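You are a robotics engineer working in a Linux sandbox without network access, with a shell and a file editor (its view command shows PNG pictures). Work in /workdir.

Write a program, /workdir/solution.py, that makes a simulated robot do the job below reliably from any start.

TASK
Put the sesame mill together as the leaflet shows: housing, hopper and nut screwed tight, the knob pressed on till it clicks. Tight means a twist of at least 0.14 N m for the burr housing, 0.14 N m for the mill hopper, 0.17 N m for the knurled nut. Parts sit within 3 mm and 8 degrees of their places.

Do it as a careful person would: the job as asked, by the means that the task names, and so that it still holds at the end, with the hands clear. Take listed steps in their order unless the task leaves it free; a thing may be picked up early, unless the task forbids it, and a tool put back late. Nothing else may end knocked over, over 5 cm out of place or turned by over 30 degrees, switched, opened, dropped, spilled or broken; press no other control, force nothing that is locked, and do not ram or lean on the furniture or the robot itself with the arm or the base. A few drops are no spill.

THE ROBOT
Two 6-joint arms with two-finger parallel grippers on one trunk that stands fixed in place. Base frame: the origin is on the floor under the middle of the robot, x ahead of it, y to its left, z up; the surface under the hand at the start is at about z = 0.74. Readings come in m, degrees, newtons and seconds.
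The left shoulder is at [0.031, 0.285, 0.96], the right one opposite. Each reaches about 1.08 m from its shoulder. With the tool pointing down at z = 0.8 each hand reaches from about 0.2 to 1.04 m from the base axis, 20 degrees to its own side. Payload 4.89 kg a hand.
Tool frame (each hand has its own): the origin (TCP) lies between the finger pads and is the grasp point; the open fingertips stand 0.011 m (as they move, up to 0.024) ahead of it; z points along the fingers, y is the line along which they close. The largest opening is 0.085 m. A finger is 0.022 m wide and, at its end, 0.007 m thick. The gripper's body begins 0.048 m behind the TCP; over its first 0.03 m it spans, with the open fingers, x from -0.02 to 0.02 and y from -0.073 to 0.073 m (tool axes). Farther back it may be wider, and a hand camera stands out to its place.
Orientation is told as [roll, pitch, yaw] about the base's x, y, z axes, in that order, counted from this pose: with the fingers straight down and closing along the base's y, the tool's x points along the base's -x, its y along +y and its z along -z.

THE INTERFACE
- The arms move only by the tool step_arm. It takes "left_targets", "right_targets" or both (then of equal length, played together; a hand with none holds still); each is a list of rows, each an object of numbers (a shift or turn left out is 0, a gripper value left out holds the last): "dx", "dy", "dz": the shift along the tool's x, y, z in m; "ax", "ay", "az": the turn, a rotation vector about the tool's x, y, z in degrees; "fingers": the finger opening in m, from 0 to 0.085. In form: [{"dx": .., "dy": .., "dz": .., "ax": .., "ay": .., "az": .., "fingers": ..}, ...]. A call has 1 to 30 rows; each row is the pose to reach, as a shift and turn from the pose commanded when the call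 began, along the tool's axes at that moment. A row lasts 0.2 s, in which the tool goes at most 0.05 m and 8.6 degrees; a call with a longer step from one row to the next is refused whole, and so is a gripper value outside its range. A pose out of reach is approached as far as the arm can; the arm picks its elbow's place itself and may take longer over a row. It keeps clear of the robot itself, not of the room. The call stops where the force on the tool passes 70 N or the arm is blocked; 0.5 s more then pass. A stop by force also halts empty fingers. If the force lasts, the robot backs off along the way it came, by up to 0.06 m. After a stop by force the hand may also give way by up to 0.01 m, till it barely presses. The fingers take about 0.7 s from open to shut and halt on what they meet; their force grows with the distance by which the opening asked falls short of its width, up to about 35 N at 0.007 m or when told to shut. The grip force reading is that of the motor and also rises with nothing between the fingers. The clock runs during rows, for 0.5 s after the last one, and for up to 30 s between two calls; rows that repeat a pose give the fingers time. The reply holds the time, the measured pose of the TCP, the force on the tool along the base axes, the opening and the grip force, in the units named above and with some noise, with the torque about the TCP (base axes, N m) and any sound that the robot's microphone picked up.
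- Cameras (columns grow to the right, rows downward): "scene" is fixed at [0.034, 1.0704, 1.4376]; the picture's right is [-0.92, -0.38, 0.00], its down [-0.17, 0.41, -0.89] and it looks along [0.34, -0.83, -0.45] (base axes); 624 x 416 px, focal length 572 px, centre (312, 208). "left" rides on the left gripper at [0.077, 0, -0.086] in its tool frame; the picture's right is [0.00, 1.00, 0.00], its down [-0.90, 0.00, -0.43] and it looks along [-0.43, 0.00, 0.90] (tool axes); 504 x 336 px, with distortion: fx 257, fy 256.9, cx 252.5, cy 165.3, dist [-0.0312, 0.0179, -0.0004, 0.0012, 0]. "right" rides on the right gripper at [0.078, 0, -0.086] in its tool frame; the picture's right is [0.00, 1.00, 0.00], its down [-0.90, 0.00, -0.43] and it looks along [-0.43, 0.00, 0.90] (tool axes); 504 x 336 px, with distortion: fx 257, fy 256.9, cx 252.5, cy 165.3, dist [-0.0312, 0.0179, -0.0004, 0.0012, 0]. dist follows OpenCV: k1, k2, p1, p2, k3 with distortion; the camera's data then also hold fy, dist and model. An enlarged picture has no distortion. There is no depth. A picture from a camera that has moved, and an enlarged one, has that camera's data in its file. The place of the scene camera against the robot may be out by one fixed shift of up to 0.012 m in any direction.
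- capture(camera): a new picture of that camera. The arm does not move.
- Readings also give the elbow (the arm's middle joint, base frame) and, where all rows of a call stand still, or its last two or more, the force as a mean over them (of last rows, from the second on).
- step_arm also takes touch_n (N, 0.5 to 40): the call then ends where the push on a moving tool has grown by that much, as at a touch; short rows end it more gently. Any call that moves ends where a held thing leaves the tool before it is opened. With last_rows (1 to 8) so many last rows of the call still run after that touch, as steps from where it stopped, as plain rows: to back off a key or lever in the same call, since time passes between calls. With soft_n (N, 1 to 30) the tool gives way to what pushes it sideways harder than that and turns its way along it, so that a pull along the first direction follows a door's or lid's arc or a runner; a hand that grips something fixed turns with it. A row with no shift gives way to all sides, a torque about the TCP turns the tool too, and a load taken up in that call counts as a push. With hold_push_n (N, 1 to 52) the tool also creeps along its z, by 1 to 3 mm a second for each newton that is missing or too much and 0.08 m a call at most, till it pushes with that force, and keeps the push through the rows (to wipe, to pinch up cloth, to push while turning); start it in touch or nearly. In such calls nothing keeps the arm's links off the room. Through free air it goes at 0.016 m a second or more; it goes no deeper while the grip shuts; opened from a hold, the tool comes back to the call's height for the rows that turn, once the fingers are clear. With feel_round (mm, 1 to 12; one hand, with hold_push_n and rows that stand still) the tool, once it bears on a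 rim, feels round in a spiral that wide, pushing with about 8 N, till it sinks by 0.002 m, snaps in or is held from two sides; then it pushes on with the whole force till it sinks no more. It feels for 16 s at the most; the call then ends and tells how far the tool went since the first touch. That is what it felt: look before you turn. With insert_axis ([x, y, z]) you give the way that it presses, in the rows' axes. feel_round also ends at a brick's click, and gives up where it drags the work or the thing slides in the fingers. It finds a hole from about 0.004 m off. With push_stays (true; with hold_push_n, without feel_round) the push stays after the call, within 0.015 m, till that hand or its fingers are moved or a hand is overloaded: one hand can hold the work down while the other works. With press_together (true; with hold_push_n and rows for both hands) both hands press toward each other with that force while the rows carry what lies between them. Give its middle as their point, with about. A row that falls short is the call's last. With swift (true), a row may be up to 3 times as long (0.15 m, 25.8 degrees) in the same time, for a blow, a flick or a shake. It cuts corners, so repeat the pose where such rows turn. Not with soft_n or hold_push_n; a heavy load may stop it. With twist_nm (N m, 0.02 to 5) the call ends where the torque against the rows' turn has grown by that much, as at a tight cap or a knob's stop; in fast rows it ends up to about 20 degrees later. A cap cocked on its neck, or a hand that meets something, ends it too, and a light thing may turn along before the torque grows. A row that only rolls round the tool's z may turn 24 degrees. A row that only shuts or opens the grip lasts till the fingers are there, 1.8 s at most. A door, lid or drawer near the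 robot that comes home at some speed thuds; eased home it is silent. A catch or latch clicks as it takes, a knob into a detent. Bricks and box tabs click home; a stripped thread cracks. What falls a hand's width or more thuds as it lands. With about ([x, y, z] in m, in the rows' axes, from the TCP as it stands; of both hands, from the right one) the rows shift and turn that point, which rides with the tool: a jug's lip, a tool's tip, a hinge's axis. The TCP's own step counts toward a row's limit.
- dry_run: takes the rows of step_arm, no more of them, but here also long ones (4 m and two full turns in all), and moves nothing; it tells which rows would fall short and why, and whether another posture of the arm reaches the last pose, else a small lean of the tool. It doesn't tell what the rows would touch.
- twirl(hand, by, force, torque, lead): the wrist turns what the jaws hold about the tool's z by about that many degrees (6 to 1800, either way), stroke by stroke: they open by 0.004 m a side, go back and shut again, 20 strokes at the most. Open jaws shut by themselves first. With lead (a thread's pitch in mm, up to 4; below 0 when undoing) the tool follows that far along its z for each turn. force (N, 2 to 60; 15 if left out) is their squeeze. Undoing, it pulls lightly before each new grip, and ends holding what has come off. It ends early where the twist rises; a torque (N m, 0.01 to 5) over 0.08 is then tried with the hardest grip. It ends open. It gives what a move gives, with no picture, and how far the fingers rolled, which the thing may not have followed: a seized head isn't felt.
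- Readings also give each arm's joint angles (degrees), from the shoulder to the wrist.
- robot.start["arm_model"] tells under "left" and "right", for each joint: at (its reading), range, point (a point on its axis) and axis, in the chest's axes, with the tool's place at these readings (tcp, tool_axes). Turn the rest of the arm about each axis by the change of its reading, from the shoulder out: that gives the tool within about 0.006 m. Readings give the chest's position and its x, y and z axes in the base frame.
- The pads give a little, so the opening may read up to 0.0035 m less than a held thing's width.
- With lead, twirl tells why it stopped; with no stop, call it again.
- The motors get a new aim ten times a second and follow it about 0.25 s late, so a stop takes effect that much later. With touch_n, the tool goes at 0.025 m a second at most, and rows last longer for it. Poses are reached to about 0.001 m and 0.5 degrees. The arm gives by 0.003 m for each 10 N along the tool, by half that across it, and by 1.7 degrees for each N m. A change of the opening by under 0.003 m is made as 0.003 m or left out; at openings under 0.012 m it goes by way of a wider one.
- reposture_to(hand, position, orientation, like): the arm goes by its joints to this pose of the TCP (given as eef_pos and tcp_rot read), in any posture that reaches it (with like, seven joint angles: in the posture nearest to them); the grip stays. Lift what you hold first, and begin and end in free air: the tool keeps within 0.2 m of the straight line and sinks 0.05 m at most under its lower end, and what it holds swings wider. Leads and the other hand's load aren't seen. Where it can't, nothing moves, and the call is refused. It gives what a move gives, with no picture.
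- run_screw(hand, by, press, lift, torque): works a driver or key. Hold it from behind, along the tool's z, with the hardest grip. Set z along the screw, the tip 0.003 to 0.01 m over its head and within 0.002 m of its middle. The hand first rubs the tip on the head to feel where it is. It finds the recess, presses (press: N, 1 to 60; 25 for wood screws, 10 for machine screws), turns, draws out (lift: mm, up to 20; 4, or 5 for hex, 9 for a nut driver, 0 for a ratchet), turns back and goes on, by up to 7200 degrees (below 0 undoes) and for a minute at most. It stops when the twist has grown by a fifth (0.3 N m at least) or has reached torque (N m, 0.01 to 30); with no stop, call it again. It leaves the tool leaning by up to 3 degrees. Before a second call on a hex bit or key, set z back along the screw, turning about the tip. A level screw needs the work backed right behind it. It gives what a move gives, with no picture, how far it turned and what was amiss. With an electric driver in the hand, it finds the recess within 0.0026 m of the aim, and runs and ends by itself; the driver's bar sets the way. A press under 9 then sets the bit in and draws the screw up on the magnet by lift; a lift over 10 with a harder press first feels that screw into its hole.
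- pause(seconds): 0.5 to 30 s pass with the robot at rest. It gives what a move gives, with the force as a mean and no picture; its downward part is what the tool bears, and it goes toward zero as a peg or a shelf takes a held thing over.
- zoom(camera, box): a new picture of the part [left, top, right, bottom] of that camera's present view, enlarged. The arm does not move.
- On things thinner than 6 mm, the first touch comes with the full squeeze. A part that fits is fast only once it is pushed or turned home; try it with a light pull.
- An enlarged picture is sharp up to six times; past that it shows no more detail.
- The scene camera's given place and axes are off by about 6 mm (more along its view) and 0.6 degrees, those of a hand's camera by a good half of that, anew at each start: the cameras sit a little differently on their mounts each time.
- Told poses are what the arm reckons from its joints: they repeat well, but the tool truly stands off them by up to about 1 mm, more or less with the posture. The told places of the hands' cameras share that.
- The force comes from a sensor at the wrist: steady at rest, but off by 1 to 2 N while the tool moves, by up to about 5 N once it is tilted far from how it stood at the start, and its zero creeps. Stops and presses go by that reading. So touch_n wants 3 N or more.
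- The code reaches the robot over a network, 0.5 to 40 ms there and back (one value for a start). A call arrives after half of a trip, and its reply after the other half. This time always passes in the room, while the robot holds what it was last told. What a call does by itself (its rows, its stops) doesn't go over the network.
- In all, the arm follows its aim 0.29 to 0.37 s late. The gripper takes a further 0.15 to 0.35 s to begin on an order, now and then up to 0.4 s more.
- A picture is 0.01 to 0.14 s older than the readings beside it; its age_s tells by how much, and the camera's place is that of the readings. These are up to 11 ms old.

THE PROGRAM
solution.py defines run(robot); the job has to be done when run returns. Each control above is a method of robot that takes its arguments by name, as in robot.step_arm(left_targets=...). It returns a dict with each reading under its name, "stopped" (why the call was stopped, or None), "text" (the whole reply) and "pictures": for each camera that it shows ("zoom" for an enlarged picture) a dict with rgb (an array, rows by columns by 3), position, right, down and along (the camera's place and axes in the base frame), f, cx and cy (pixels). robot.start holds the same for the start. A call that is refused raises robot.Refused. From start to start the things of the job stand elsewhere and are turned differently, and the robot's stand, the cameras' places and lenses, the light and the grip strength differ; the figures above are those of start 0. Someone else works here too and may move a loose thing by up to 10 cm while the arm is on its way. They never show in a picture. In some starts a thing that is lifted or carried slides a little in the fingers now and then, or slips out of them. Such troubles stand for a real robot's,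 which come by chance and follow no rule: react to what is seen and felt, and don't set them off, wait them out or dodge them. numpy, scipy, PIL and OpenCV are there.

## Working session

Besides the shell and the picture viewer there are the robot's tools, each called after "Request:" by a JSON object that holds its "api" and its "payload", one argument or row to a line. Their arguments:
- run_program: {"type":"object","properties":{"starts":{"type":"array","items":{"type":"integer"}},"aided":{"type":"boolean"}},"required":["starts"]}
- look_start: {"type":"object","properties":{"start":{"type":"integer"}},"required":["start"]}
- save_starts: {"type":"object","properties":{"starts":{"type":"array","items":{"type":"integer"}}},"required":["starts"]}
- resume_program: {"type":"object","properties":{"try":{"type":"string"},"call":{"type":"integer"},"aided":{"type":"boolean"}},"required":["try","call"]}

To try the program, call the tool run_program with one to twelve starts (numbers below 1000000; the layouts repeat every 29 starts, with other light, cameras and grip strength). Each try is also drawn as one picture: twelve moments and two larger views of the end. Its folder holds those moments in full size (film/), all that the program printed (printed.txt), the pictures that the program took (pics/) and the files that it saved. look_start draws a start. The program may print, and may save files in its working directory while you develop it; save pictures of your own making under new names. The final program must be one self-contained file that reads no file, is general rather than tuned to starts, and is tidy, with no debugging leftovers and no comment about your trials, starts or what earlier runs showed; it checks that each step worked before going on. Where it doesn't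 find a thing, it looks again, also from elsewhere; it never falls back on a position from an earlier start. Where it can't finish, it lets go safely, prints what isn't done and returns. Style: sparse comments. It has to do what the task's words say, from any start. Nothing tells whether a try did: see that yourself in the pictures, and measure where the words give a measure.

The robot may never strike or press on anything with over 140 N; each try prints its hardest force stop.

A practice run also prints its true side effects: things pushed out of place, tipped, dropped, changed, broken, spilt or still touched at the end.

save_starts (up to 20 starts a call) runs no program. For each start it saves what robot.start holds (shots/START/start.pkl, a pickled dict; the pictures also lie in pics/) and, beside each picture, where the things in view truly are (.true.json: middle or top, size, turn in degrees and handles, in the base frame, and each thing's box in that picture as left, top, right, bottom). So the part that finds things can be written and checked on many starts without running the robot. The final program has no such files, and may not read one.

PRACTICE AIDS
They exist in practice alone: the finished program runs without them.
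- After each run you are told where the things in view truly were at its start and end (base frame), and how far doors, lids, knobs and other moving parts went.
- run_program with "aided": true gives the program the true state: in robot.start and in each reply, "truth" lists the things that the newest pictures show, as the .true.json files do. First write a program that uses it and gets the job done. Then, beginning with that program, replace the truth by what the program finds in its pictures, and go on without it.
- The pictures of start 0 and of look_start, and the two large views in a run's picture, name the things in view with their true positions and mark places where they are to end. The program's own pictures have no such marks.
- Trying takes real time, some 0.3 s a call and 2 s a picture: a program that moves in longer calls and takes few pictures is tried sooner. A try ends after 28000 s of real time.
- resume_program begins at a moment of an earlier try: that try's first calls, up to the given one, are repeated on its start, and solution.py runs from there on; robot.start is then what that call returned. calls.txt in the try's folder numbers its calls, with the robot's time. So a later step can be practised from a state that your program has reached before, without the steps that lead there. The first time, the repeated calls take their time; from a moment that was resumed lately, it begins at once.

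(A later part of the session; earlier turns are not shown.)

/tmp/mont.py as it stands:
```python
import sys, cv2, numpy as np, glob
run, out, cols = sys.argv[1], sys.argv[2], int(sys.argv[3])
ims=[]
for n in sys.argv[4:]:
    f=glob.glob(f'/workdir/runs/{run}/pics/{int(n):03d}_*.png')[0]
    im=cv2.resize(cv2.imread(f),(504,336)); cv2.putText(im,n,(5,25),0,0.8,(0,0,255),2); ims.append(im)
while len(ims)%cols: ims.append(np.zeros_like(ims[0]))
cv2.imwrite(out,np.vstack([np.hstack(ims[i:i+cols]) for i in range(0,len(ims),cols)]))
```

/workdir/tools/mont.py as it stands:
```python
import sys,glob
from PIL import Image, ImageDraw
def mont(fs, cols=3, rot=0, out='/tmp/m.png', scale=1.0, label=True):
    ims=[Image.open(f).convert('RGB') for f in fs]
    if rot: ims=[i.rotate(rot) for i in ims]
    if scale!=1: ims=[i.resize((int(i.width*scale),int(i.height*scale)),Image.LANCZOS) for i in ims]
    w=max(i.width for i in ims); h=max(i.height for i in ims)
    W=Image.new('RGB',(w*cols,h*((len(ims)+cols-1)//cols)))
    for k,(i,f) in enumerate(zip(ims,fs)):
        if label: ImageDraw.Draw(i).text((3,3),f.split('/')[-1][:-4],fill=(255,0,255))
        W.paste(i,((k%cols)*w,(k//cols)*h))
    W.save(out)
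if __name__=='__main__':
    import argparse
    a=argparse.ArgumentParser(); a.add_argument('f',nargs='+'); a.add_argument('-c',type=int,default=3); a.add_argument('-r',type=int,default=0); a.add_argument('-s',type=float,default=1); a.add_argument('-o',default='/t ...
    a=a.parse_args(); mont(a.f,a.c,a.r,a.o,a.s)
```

Request:
{"api": "run_program", "payload": {
  "starts": [152,153,154,155,156,157,158,159,160,161]
}}

```text
start 152: the program ran to its end; ended at 834 s after 446 calls; force stops 0; side effects: none; picture: runs/051_start152/film.png
truly, at the start (base frame, m): mill cup middle [0.512, -0.062, 0.763], turned -20.0 degrees; mill shaft middle [0.627, 0.174, 0.803], turned -87.0 degrees; cone burr middle [0.555, 0.289, 0.762], turned -12.0 degrees; ring burr middle [0.527, 0.354, 0.761], turned 65.0 degrees; spacer sleeve middle [0.415, 0.344, 0.771], turned 70.0 degrees; hopper lid middle [0.454, -0.451, 0.757], turned -98.0 degrees; mill crank middle [0.598, -0.328, 0.768], turned -94.0 degrees; burr housing middle [0.408, 0.132, 0.764], turned 146.0 degrees; mill hopper middle [0.62, 0.042, 0.765], turned -101.0 degrees; knurled nut middle [0.53, -0.306, 0.757], turned -88.0 degrees; crank knob middle [0.501, -0.19, 0.752], turned -75.0 degrees; crank board middle [0.505, -0.361, 0.749], turned -94.0 degrees; burr board middle [0.534, 0.249, 0.752], turned -87.0 degrees; mill leaflet middle [0.809, -0.106, 0.873], turned -87.0 degrees
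truly, at the end (base frame, m): mill cup middle [0.511, -0.069, 0.763], turned -19.0 degrees; mill shaft middle [0.511, -0.068, 0.833], turned -116.0 degrees; cone burr middle [0.511, -0.068, 0.806], turned -54.0 degrees; ring burr middle [0.511, -0.068, 0.804], turned 81.0 degrees; spacer sleeve middle [0.511, -0.068, 0.841], turned 50.0 degrees; hopper lid middle [0.51, -0.068, 0.852], turned -98.0 degrees; mill crank middle [0.512, -0.035, 0.872], turned 88.0 degrees; burr housing middle [0.511, -0.069, 0.793], turned 82.0 degrees; mill hopper middle [0.511, -0.069, 0.825], turned -172.0 degrees; knurled nut middle [0.51, -0.067, 0.884], turned 84.0 degrees; crank knob middle [0.513, -0.001, 0.881], turned -72.0 degrees; crank board middle [0.505, -0.361, 0.749], turned -94.0 degrees; napkin middle [0.612, -0.794, 0.763], its own corners [[0.62, -0.81, 0.74], [0.703, -0.778, 0.741], [0.553, -0.775, 0.793], [0.518, -0.75, 0.741]], 15% lying open
The mill is put together.

start 153: the program ran to its end; ended at 902 s after 474 calls; force stops 0; side effects: none; picture: runs/051_start153/film.png
truly, at the start (base frame, m): mill cup middle [0.853, 0.026, 0.763], turned 126.0 degrees; mill shaft middle [0.864, 0.26, 0.803], turned -90.0 degrees; cone burr middle [0.757, 0.395, 0.762], turned 62.0 degrees; ring burr middle [0.944, 0.354, 0.752], turned -77.0 degrees; spacer sleeve middle [0.645, 0.372, 0.771], turned 3.0 degrees; hopper lid middle [0.635, -0.195, 0.757], turned 57.0 degrees; mill crank middle [0.867, -0.228, 0.768], turned -94.0 degrees; burr housing middle [0.701, 0.139, 0.755], turned -12.0 degrees; mill hopper middle [0.628, -0.396, 0.77], turned 101.0 degrees; knurled nut middle [0.777, -0.206, 0.757], turned 56.0 degrees;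 crank knob middle [0.651, -0.334, 0.761], turned -63.0 degrees; burr board middle [0.774, 0.34, 0.752], turned -90.0 degrees; crank board middle [0.774, -0.259, 0.749], turned -94.0 degrees
truly, at the end (base frame, m): mill cup middle [0.814, 0.022, 0.763], turned 125.0 degrees; mill shaft middle [0.814, 0.023, 0.833], turned -119.0 degrees; cone burr middle [0.814, 0.022, 0.806], turned 63.0 degrees; ring burr middle [0.815, 0.022, 0.804], turned -84.0 degrees; spacer sleeve middle [0.814, 0.023, 0.841], turned -16.0 degrees; hopper lid middle [0.814, 0.023, 0.852], turned 60.0 degrees; mill crank middle [0.788, 0.044, 0.872], turned 141.0 degrees; burr housing middle [0.814, 0.022, 0.793], turned -85.0 degrees; mill hopper middle [0.814, 0.022, 0.825], turned 28.0 degrees; knurled nut middle [0.812, 0.024, 0.884], turned -81.0 degrees; crank knob middle [0.761, 0.066, 0.881], turned -39.0 degrees
The mill is put together.

start 154: the program ran to its end; ended at 869 s after 482 calls; force stops 0; side effects: none; picture: runs/051_start154/film.png
truly, at the start (base frame, m): mill cup middle [0.586, 0.063, 0.763], turned -15.0 degrees; mill shaft middle [0.67, 0.307, 0.803], turned -88.0 degrees; cone burr middle [0.56, 0.438, 0.762], turned 37.0 degrees; ring burr middle [0.794, 0.508, 0.752], turned 175.0 degrees; spacer sleeve middle [0.446, 0.473, 0.771], turned -81.0 degrees; hopper lid middle [0.413, -0.236, 0.755], turned 24.0 degrees; mill crank middle [0.662, -0.162, 0.768], turned -96.0 degrees; burr housing middle [0.472, 0.234, 0.761], turned -72.0 degrees; mill hopper middle [0.459, -0.117, 0.774], turned 138.0 degrees; knurled nut middle [0.608, -0.242, 0.757], turned 61.0 degrees; crank knob middle [0.668, -0.037, 0.752], turned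 107.0 degrees; burr board middle [0.577, 0.384, 0.752], turned -88.0 degrees; crank board middle [0.568, -0.19, 0.749], turned -96.0 degrees; mill leaflet middle [0.863, 0.05, 0.873], turned -93.0 degrees
truly, at the end (base frame, m): mill cup middle [0.586, 0.067, 0.763], turned -13.0 degrees; cone burr middle [0.587, 0.067, 0.806], turned 9.0 degrees; ring burr middle [0.587, 0.067, 0.804], turned -141.0 degrees; spacer sleeve middle [0.586, 0.068, 0.841], turned -101.0 degrees; hopper lid middle [0.586, 0.068, 0.852], turned 28.0 degrees; mill crank middle [0.586, 0.101, 0.872], turned 91.0 degrees; burr housing middle [0.586, 0.067, 0.793], turned -144.0 degrees; mill hopper middle [0.586, 0.067, 0.825], turned 69.0 degrees; knurled nut middle [0.587, 0.069, 0.884], turned -123.0 degrees; crank knob middle [0.585, 0.135, 0.881], turned 51.0 degrees; burr board middle [0.577, 0.384, 0.752], turned -88.0 degrees; napkin middle [0.662, -0.644, 0.763], its own corners [[0.67, -0.66, 0.74], [0.753, -0.628, 0.741], [0.603, -0.625, 0.793], [0.568, -0.6, 0.741]], 15% lying open
Again: the cone was not gripped.
Again: the cone is not where it was.
The mill is put together.

start 155: the program ran to its end; ended at 878 s after 470 calls; force stops 0; side effects: none; picture: runs/051_start155/film.png
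truly, at the start (base frame, m): mill cup middle [0.7, 0.037, 0.763], turned -118.0 degrees; mill shaft middle [0.724, 0.199, 0.803], turned -92.0 degrees; cone burr middle [0.596, 0.34, 0.762], turned -109.0 degrees; ring burr middle [0.505, 0.449, 0.752], turned 139.0 degrees; spacer sleeve middle [0.761, 0.33, 0.771], turned 4.0 degrees; hopper lid middle [0.509, -0.395, 0.757], turned 102.0 degrees; mill crank middle [0.682, -0.215, 0.768], turned -83.0 degrees; burr housing middle [0.477, 0.201, 0.761], turned -20.0 degrees; mill hopper middle [0.583, -0.051, 0.765], turned -118.0 degrees; knurled nut middle [0.602, -0.258, 0.757], turned 27.0 degrees; crank knob middle [0.756, -0.294, 0.752], turned 170.0 degrees; crank board middle [0.597, -0.264, 0.749], turned -83.0 degrees; burr board middle [0.637, 0.282, 0.752], turned -92.0 degrees
truly, at the end (base frame, m): mill cup middle [0.7, 0.036, 0.763], turned -119.0 degrees; mill shaft middle [0.7, 0.036, 0.833], turned -97.0 degrees; ring burr middle [0.7, 0.036, 0.804], turned 94.0 degrees; spacer sleeve middle [0.7, 0.036, 0.841], turned -8.0 degrees; hopper lid middle [0.7, 0.036, 0.852], turned 102.0 degrees; mill crank middle [0.692, 0.067, 0.872], turned 104.0 degrees; burr housing middle [0.7, 0.036, 0.793], turned -89.0 degrees; mill hopper middle [0.7, 0.036, 0.825], turned 170.0 degrees; knurled nut middle [0.7, 0.037, 0.884], turned -130.0 degrees; crank knob middle [0.684, 0.101, 0.881], turned -145.0 degrees
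The mill is put together.

start 156: the program ran to its end; ended at 932 s after 489 calls; force stops 0; side effects: none; picture: runs/051_start156/film.png
truly, at the start (base frame, m): mill cup middle [0.607, -0.056, 0.763], turned -117.0 degrees; mill shaft middle [0.608, 0.189, 0.803], turned -87.0 degrees; cone burr middle [0.515, 0.286, 0.762], turned -22.0 degrees; ring burr middle [0.572, 0.061, 0.752], turned 158.0 degrees; spacer sleeve middle [0.64, 0.314, 0.771], turned 151.0 degrees; hopper lid middle [0.381, -0.42, 0.755], turned -15.0 degrees; mill crank middle [0.614, -0.252, 0.768], turned -90.0 degrees; burr housing middle [0.453, 0.471, 0.755], turned 150.0 degrees; mill hopper middle [0.407, -0.099, 0.765], turned 89.0 degrees; knurled nut middle [0.517, -0.32, 0.757], turned -17.0 degrees; crank knob middle [0.551, -0.447, 0.752], turned 127.0 degrees; crank board middle [0.524, -0.29, 0.749], turned -90.0 degrees; burr board middle [0.513, 0.265, 0.752], turned -87.0 degrees; mill leaflet middle [0.811, 0.046, 0.873], turned -85.0 degrees
truly, at the end (base frame, m): mill cup middle [0.608, -0.057, 0.763], turned -119.0 degrees; ring burr middle [0.608, -0.057, 0.804], turned 81.0 degrees; spacer sleeve middle [0.608, -0.056, 0.841], turned 130.0 degrees; hopper lid middle [0.608, -0.056, 0.852], turned -16.0 degrees; mill crank middle [0.61, -0.023, 0.872], turned 86.0 degrees; burr housing middle [0.608, -0.057, 0.793], turned 80.0 degrees; mill hopper middle [0.608, -0.057, 0.825], turned 17.0 degrees; knurled nut middle [0.608, -0.055, 0.884], turned 168.0 degrees; crank knob middle [0.613, 0.011, 0.881], turned 72.0 degrees; napkin middle [0.612, -0.744, 0.763], its own corners [[0.62, -0.76, 0.74], [0.703, -0.728, 0.741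], [0.553, -0.725, 0.793], [0.518, -0.7, 0.741]], 15% lying open; crank board middle [0.524, -0.29, 0.749], turned -90.0 degrees; burr board middle [0.513, 0.265, 0.752], turned -87.0 degrees
Again: the lid slipped out.
The mill is put together.

start 157: the program ran to its end; ended at 1110 s after 580 calls; force stops 0; side effects: none; picture: runs/051_start157/film.png
truly, at the start (base frame, m): mill cup middle [0.435, -0.056, 0.763], turned 152.0 degrees; mill shaft middle [0.527, 0.108, 0.803], turned -91.0 degrees; cone burr middle [0.433, 0.231, 0.762], turned -36.0 degrees; ring burr middle [0.514, 0.183, 0.761], turned 29.0 degrees; spacer sleeve middle [0.561, 0.34, 0.747], turned 178.0 degrees; hopper lid middle [0.28, -0.411, 0.757], turned 112.0 degrees; mill crank middle [0.493, -0.35, 0.768], turned -90.0 degrees; burr housing middle [0.289, 0.251, 0.762], turned -48.0 degrees; mill hopper middle [0.599, -0.4, 0.765], turned 27.0 degrees; knurled nut middle [0.442, -0.373, 0.757], turned -45.0 degrees; crank knob middle [0.402, -0.469, 0.761], turned 17.0 degrees; crank board middle [0.403, -0.387, 0.749], turned -90.0 degrees; mill leaflet middle [0.717, -0.105, 0.873], turned -92.0 degrees; burr board middle [0.438, 0.189, 0.752], turned -91.0 degrees
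truly, at the end (base frame, m): mill cup middle [0.434, -0.057, 0.763], turned 154.0 degrees; mill shaft middle [0.434, -0.056, 0.833], turned -117.0 degrees; cone burr middle [0.434, -0.057, 0.806], turned -53.0 degrees; ring burr middle [0.435, -0.057, 0.804], turned 111.0 degrees; spacer sleeve middle [0.434, -0.056, 0.841], turned 97.0 degrees; hopper lid middle [0.434, -0.056, 0.852], turned 119.0 degrees; mill crank middle [0.433, -0.023, 0.872], turned 92.0 degrees; burr housing middle [0.434, -0.057, 0.793], turned -68.0 degrees; mill hopper middle [0.434, -0.057, 0.825], turned -42.0 degrees; knurled nut middle [0.434, -0.055, 0.884], turned 132.0 degrees; crank knob middle [0.432, 0.011, 0.881], turned -93.0 degrees; crank board middle [0.403, -0.387, 0.749], turned -90.0 degrees; napkin middle [0.512, -0.844, 0.763], its own corners [[0.521, -0.86, 0.74], [0.603, -0.828, 0.741], [0.453, -0.825, 0.793], [0.418, -0.8, 0.741]], 15% lying open
The mill is put together.

start 158: the program ran to its end; ended at 891 s after 478 calls; force stops 0; side effects: none; picture: runs/051_start158/film.png
truly, at the start (base frame, m): mill cup middle [0.68, 0.075, 0.763], turned 50.0 degrees; mill shaft middle [0.679, 0.285, 0.803], turned -90.0 degrees; cone burr middle [0.606, 0.347, 0.762], turned 75.0 degrees; ring burr middle [0.779, 0.489, 0.752], turned -155.0 degrees; spacer sleeve middle [0.534, 0.255, 0.771], turned 18.0 degrees; hopper lid middle [0.55, -0.017, 0.748], turned 102.0 degrees; mill crank middle [0.697, -0.203, 0.768], turned -100.0 degrees; burr housing middle [0.47, 0.449, 0.764], turned -46.0 degrees; mill hopper middle [0.669, -0.334, 0.774], turned -14.0 degrees; knurled nut middle [0.659, -0.183, 0.757], turned -118.0 degrees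; crank knob middle [0.462, -0.138, 0.755], turned 169.0 degrees; burr board middle [0.589, 0.366, 0.752], turned -90.0 degrees; crank board middle [0.602, -0.225, 0.749], turned -100.0 degrees; napkin middle [0.712, -0.644, 0.763], its own corners [[0.72, -0.66, 0.74], [0.803, -0.628, 0.741], [0.653, -0.625, 0.793], [0.618, -0.6, 0.741]], 15% lying open; mill leaflet middle [0.891, 0.045, 0.873], turned -89.0 degrees
truly, at the end (base frame, m): mill cup middle [0.68, 0.075, 0.763], turned 31.0 degrees; ring burr middle [0.679, 0.074, 0.804], turned -136.0 degrees; spacer sleeve middle [0.68, 0.076, 0.841], turned -11.0 degrees; hopper lid middle [0.68, 0.075, 0.852], turned 99.0 degrees; mill crank middle [0.683, 0.108, 0.872], turned 83.0 degrees; burr housing middle [0.68, 0.075, 0.793], turned -134.0 degrees; mill hopper middle [0.68, 0.075, 0.825], turned -91.0 degrees; knurled nut middle [0.679, 0.077, 0.884], turned 75.0 degrees; crank knob middle [0.687, 0.142, 0.881], turned 174.0 degrees; burr board middle [0.589, 0.366, 0.752], turned -90.0 degrees; napkin middle [0.712, -0.644, 0.763], its own corners [[0.72, -0.66, 0.74], [0.803, -0.628, 0.741], [0.653, -0.625, 0.793], [0.618, -0.6, 0.741]], 15% lying open
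Again: the right arm cannot look there.
The mill is put together.

start 159: the program ran to its end; ended at 800 s after 443 calls; force stops 0; side effects: none; picture: runs/051_start159/film.png
truly, at the start (base frame, m): mill cup middle [0.612, -0.031, 0.763], turned 94.0 degrees; mill shaft middle [0.588, 0.112, 0.803], turned -100.0 degrees; cone burr middle [0.51, 0.225, 0.762], turned -135.0 degrees; ring burr middle [0.714, 0.362, 0.752], turned 114.0 degrees; spacer sleeve middle [0.712, 0.248, 0.762], turned -61.0 degrees; hopper lid middle [0.558, -0.153, 0.754], turned 63.0 degrees; mill crank middle [0.615, -0.254, 0.768], turned -86.0 degrees; burr housing middle [0.452, 0.078, 0.762], turned 85.0 degrees; mill hopper middle [0.45, -0.451, 0.771], turned -176.0 degrees; knurled nut middle [0.561, -0.321, 0.757], turned -120.0 degrees; crank knob middle [0.495, -0.524, 0.752], turned -130.0 degrees; mill leaflet middle [0.834, -0.084, 0.873], turned -93.0 degrees; burr board middle [0.514, 0.207, 0.752], turned -100.0 degrees; crank board middle [0.527, -0.298, 0.749], turned -86.0 degrees; napkin middle [0.612, -0.794, 0.763], its own corners [[0.62, -0.81, 0.74], [0.703, -0.778, 0.741], [0.553, -0.775, 0.793], [0.518, -0.75, 0.741]], 15% lying open
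truly, at the end (base frame, m): mill cup middle [0.611, -0.031, 0.763], turned 89.0 degrees; mill shaft middle [0.611, -0.031, 0.833], turned -107.0 degrees; ring burr middle [0.611, -0.031, 0.804], turned -165.0 degrees; spacer sleeve middle [0.612, -0.03, 0.841], turned -79.0 degrees; hopper lid middle [0.611, -0.031, 0.852], turned 62.0 degrees; mill crank middle [0.61, 0.002, 0.872], turned 92.0 degrees; burr housing middle [0.611, -0.031, 0.793], turned 14.0 degrees; mill hopper middle [0.611, -0.031, 0.825], turned 111.0 degrees; knurled nut middle [0.611, -0.03, 0.884], turned 68.0 degrees; crank knob middle [0.609, 0.036, 0.881], turned -124.0 degrees; crank board middle [0.527, -0.298, 0.749], turned -86.0 degrees; napkin middle [0.612, -0.794, 0.763], its own corners [[0.62, -0.81, 0.74], [0.703, -0.778, 0.741], [0.553, -0.775, 0.793], [0.518, -0.75, 0.741]], 15% lying open
The mill is put together.

start 160: the program ran to its end; ended at 1406 s after 771 calls; force stops 0; side effects: none; picture: runs/051_start160/film.png
truly, at the start (base frame, m): mill cup middle [0.416, 0.022, 0.763], turned -42.0 degrees; mill shaft middle [0.519, 0.213, 0.803], turned -79.0 degrees; cone burr middle [0.408, 0.237, 0.762], turned 52.0 degrees; ring burr middle [0.285, 0.138, 0.757], turned 82.0 degrees; spacer sleeve middle [0.408, 0.349, 0.771], turned -68.0 degrees; hopper lid middle [0.483, -0.468, 0.756], turned -173.0 degrees; mill crank middle [0.525, -0.294, 0.768], turned -90.0 degrees; burr housing middle [0.703, 0.298, 0.755], turned 166.0 degrees; mill hopper middle [0.282, -0.247, 0.771], turned -130.0 degrees; knurled nut middle [0.378, -0.336, 0.757], turned -71.0 degrees; crank knob middle [0.394, -0.148, 0.752], turned -33.0 degrees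; crank board middle [0.435, -0.332, 0.749], turned -90.0 degrees; burr board middle [0.415, 0.274, 0.752], turned -79.0 degrees; mill leaflet middle [0.741, -0.068, 0.873], turned -79.0 degrees
truly, at the end (base frame, m): mill cup middle [0.417, 0.022, 0.763], turned -40.0 degrees; cone burr middle [0.417, 0.02, 0.806], turned 23.0 degrees; ring burr middle [0.417, 0.022, 0.804], turned 95.0 degrees; spacer sleeve middle [0.417, 0.016, 0.842], turned -72.0 degrees; hopper lid middle [0.417, 0.028, 0.87], turned -176.0 degrees; mill crank middle [0.525, -0.294, 0.768], turned -90.0 degrees; burr housing middle [0.417, 0.022, 0.793], turned 97.0 degrees; mill hopper middle [0.417, 0.022, 0.825], turned 159.0 degrees; knurled nut middle [0.378, -0.336, 0.757], turned -71.0 degrees; crank knob middle [0.394, -0.148, 0.752], turned -33.0 degrees; crank board middle [0.435, -0.332, 0.749], turned -90.0 degrees; napkin middle [0.512, -0.794, 0.763], its own corners [[0.52, -0.81, 0.74], [0.603, -0.778, 0.741], [0.453, -0.775, 0.793], [0.418, -0.75, 0.741]], 15% lying open; burr board middle [0.415, 0.274, 0.752], turned -79.0 degrees
Again: the lid slipped out.
Again: the lid was not gripped.
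Again: the lid was not gripped.
Again: the lid is not where it was.
Again: the lid is not where it was.
Again: the lid was not gripped.
Again: the lid is not where it was.
Not finished: the lid was not gripped. Not done: lid, crank, nut, knob.

start 161: the program ran to its end; ended at 991 s after 521 calls; force stops 0; side effects: none; picture: runs/051_start161/film.png
truly, at the start (base frame, m): mill cup middle [0.458, 0.007, 0.763], turned 109.0 degrees; mill shaft middle [0.545, 0.292, 0.803], turned -95.0 degrees; cone burr middle [0.514, 0.394, 0.762], turned 65.0 degrees; ring burr middle [0.352, 0.453, 0.761], turned 4.0 degrees; spacer sleeve middle [0.578, 0.522, 0.747], turned 174.0 degrees; hopper lid middle [0.318, -0.031, 0.748], turned 131.0 degrees; mill crank middle [0.562, -0.21, 0.768], turned -87.0 degrees; burr housing middle [0.316, 0.152, 0.755], turned 171.0 degrees; mill hopper middle [0.575, 0.018, 0.765], turned -166.0 degrees; knurled nut middle [0.421, -0.293, 0.757], turned -21.0 degrees; crank knob middle [0.517, -0.374, 0.761], turned -115.0 degrees; mill leaflet middle [0.75, -0.006, 0.873], turned -85.0 degrees; crank board middle [0.474, -0.253, 0.749], turned -87.0 degrees; burr board middle [0.463, 0.38, 0.752], turned -95.0 degrees
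truly, at the end (base frame, m): mill cup middle [0.457, 0.007, 0.763], turned 109.0 degrees; mill shaft middle [0.457, 0.008, 0.833], turned -118.0 degrees; cone burr middle [0.458, 0.008, 0.806], turned 64.0 degrees; ring burr middle [0.458, 0.007, 0.804], turned -88.0 degrees; spacer sleeve middle [0.457, 0.008, 0.841], turned -176.0 degrees; hopper lid middle [0.457, 0.008, 0.852], turned 130.0 degrees; mill crank middle [0.46, 0.041, 0.872], turned 85.0 degrees; burr housing middle [0.457, 0.007, 0.793], turned 92.0 degrees; mill hopper middle [0.457, 0.007, 0.825], turned 126.0 degrees; knurled nut middle [0.457, 0.01, 0.884], turned 154.0 degrees; crank knob middle [0.463, 0.075, 0.881], turned -109.0 degrees; napkin middle [0.562, -0.694, 0.763], its own corners [[0.57, -0.71, 0.74], [0.653, -0.678, 0.741], [0.502, -0.675, 0.793], [0.467, -0.651, 0.741]], 15% lying open; burr board middle [0.463, 0.38, 0.752], turned -95.0 degrees; crank board middle [0.474, -0.253, 0.749], turned -87.0 degrees
Again: the cone was not gripped.
Again: the cone is not where it was.
The mill is put together.
```

```bash
cd /workdir && md5sum solution.py runs/051_start160/solution.py && python - <<'EOF'
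import cv2, numpy as np
ims=[]
for s in range(152,162):
    im=cv2.imread(f'runs/051_start{s}/film.png')[600:,20:620].copy()
    im=cv2.resize(im,(480,320)); cv2.putText(im,str(s),(5,25),0,0.8,(0,0,255),2); ims.append(im)
ims+= [np.zeros_like(ims[0])]*2
cv2.imwrite('/tmp/a.png',np.vstack([np.hstack(ims[i:i+4]) for i in range(0,12,4)]))
EOF
ls runs/051_start160/pics/*zoom.png | tail -4; python /tmp/mont.py 051_start160 /tmp/b.png 2 $(ls runs/051_start160/pics/*zoom.png | tail -2 | xargs -n1 basename | cut -c1-3)
```

```text
0bc215e6203650d432a59c2b2838980d  solution.py
0bc215e6203650d432a59c2b2838980d  runs/051_start160/solution.py
runs/051_start160/pics/810_zoom.png
runs/051_start160/pics/812_zoom.png
runs/051_start160/pics/815_zoom.png
runs/051_start160/pics/817_zoom.png
```

View /tmp/a.png

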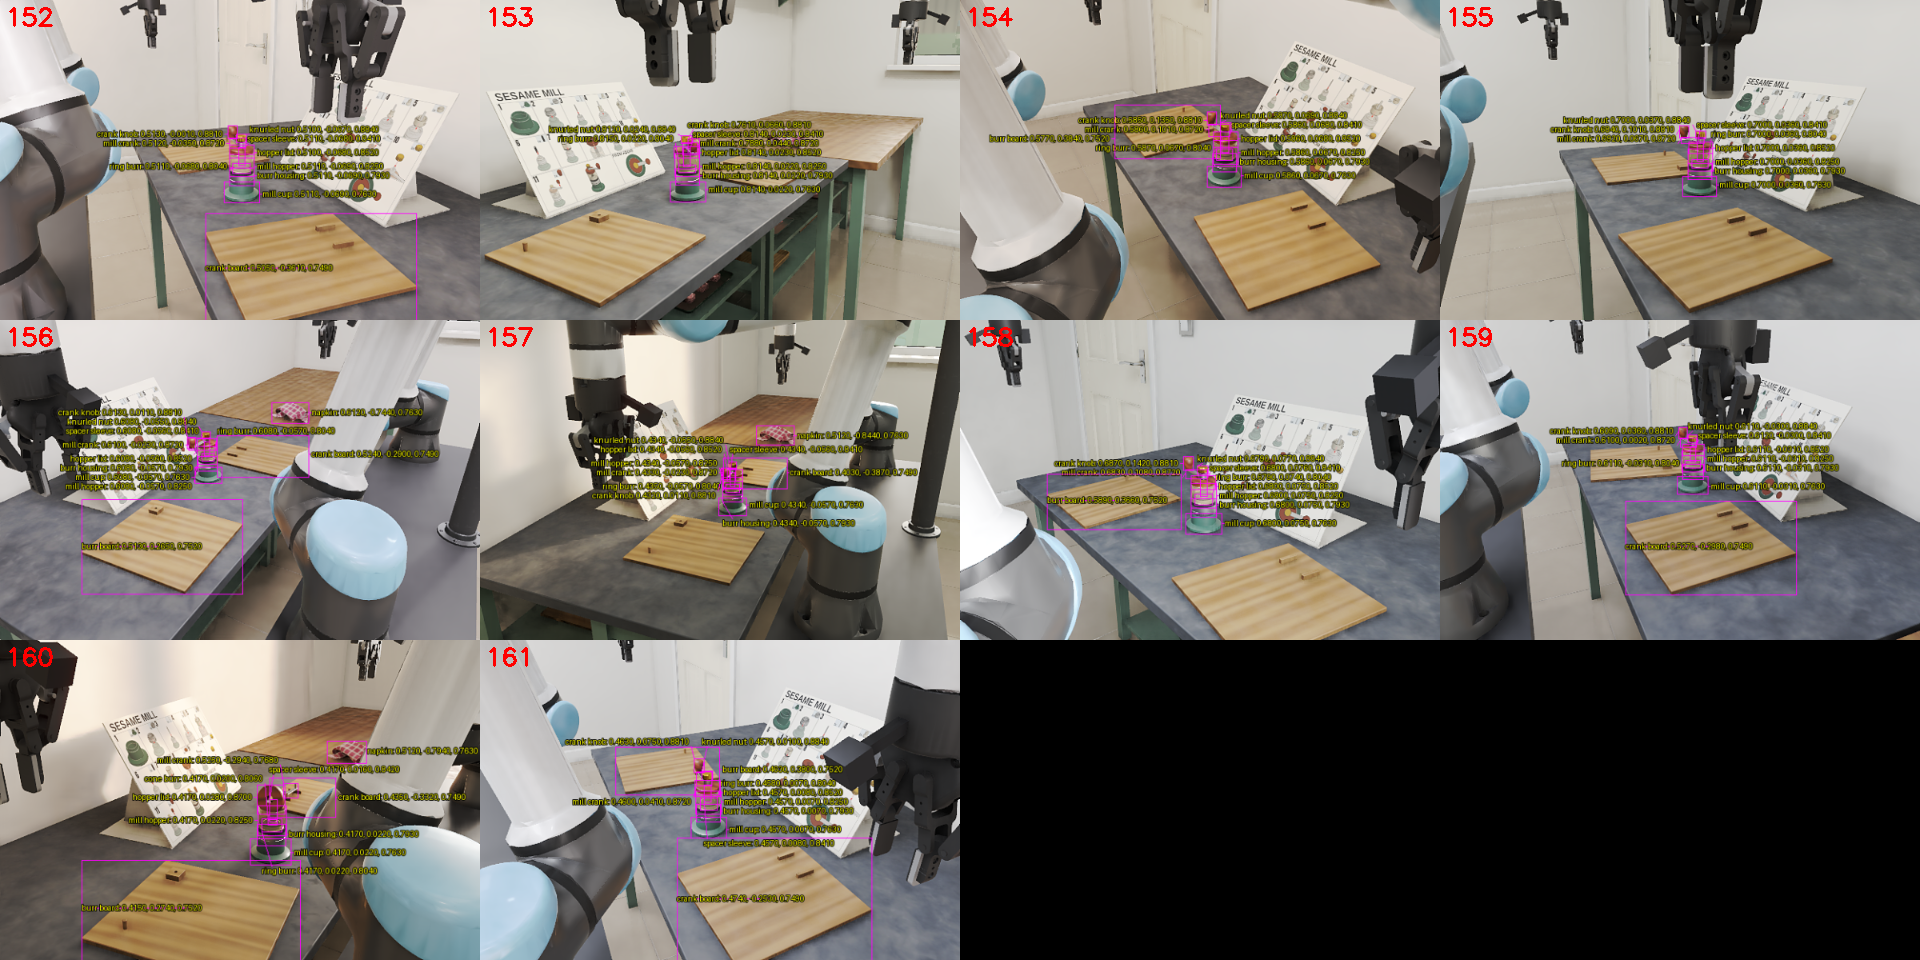

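View /tmp/b.png

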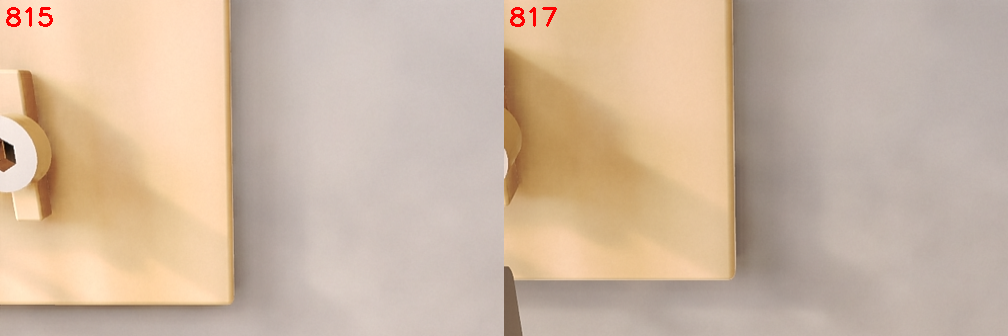

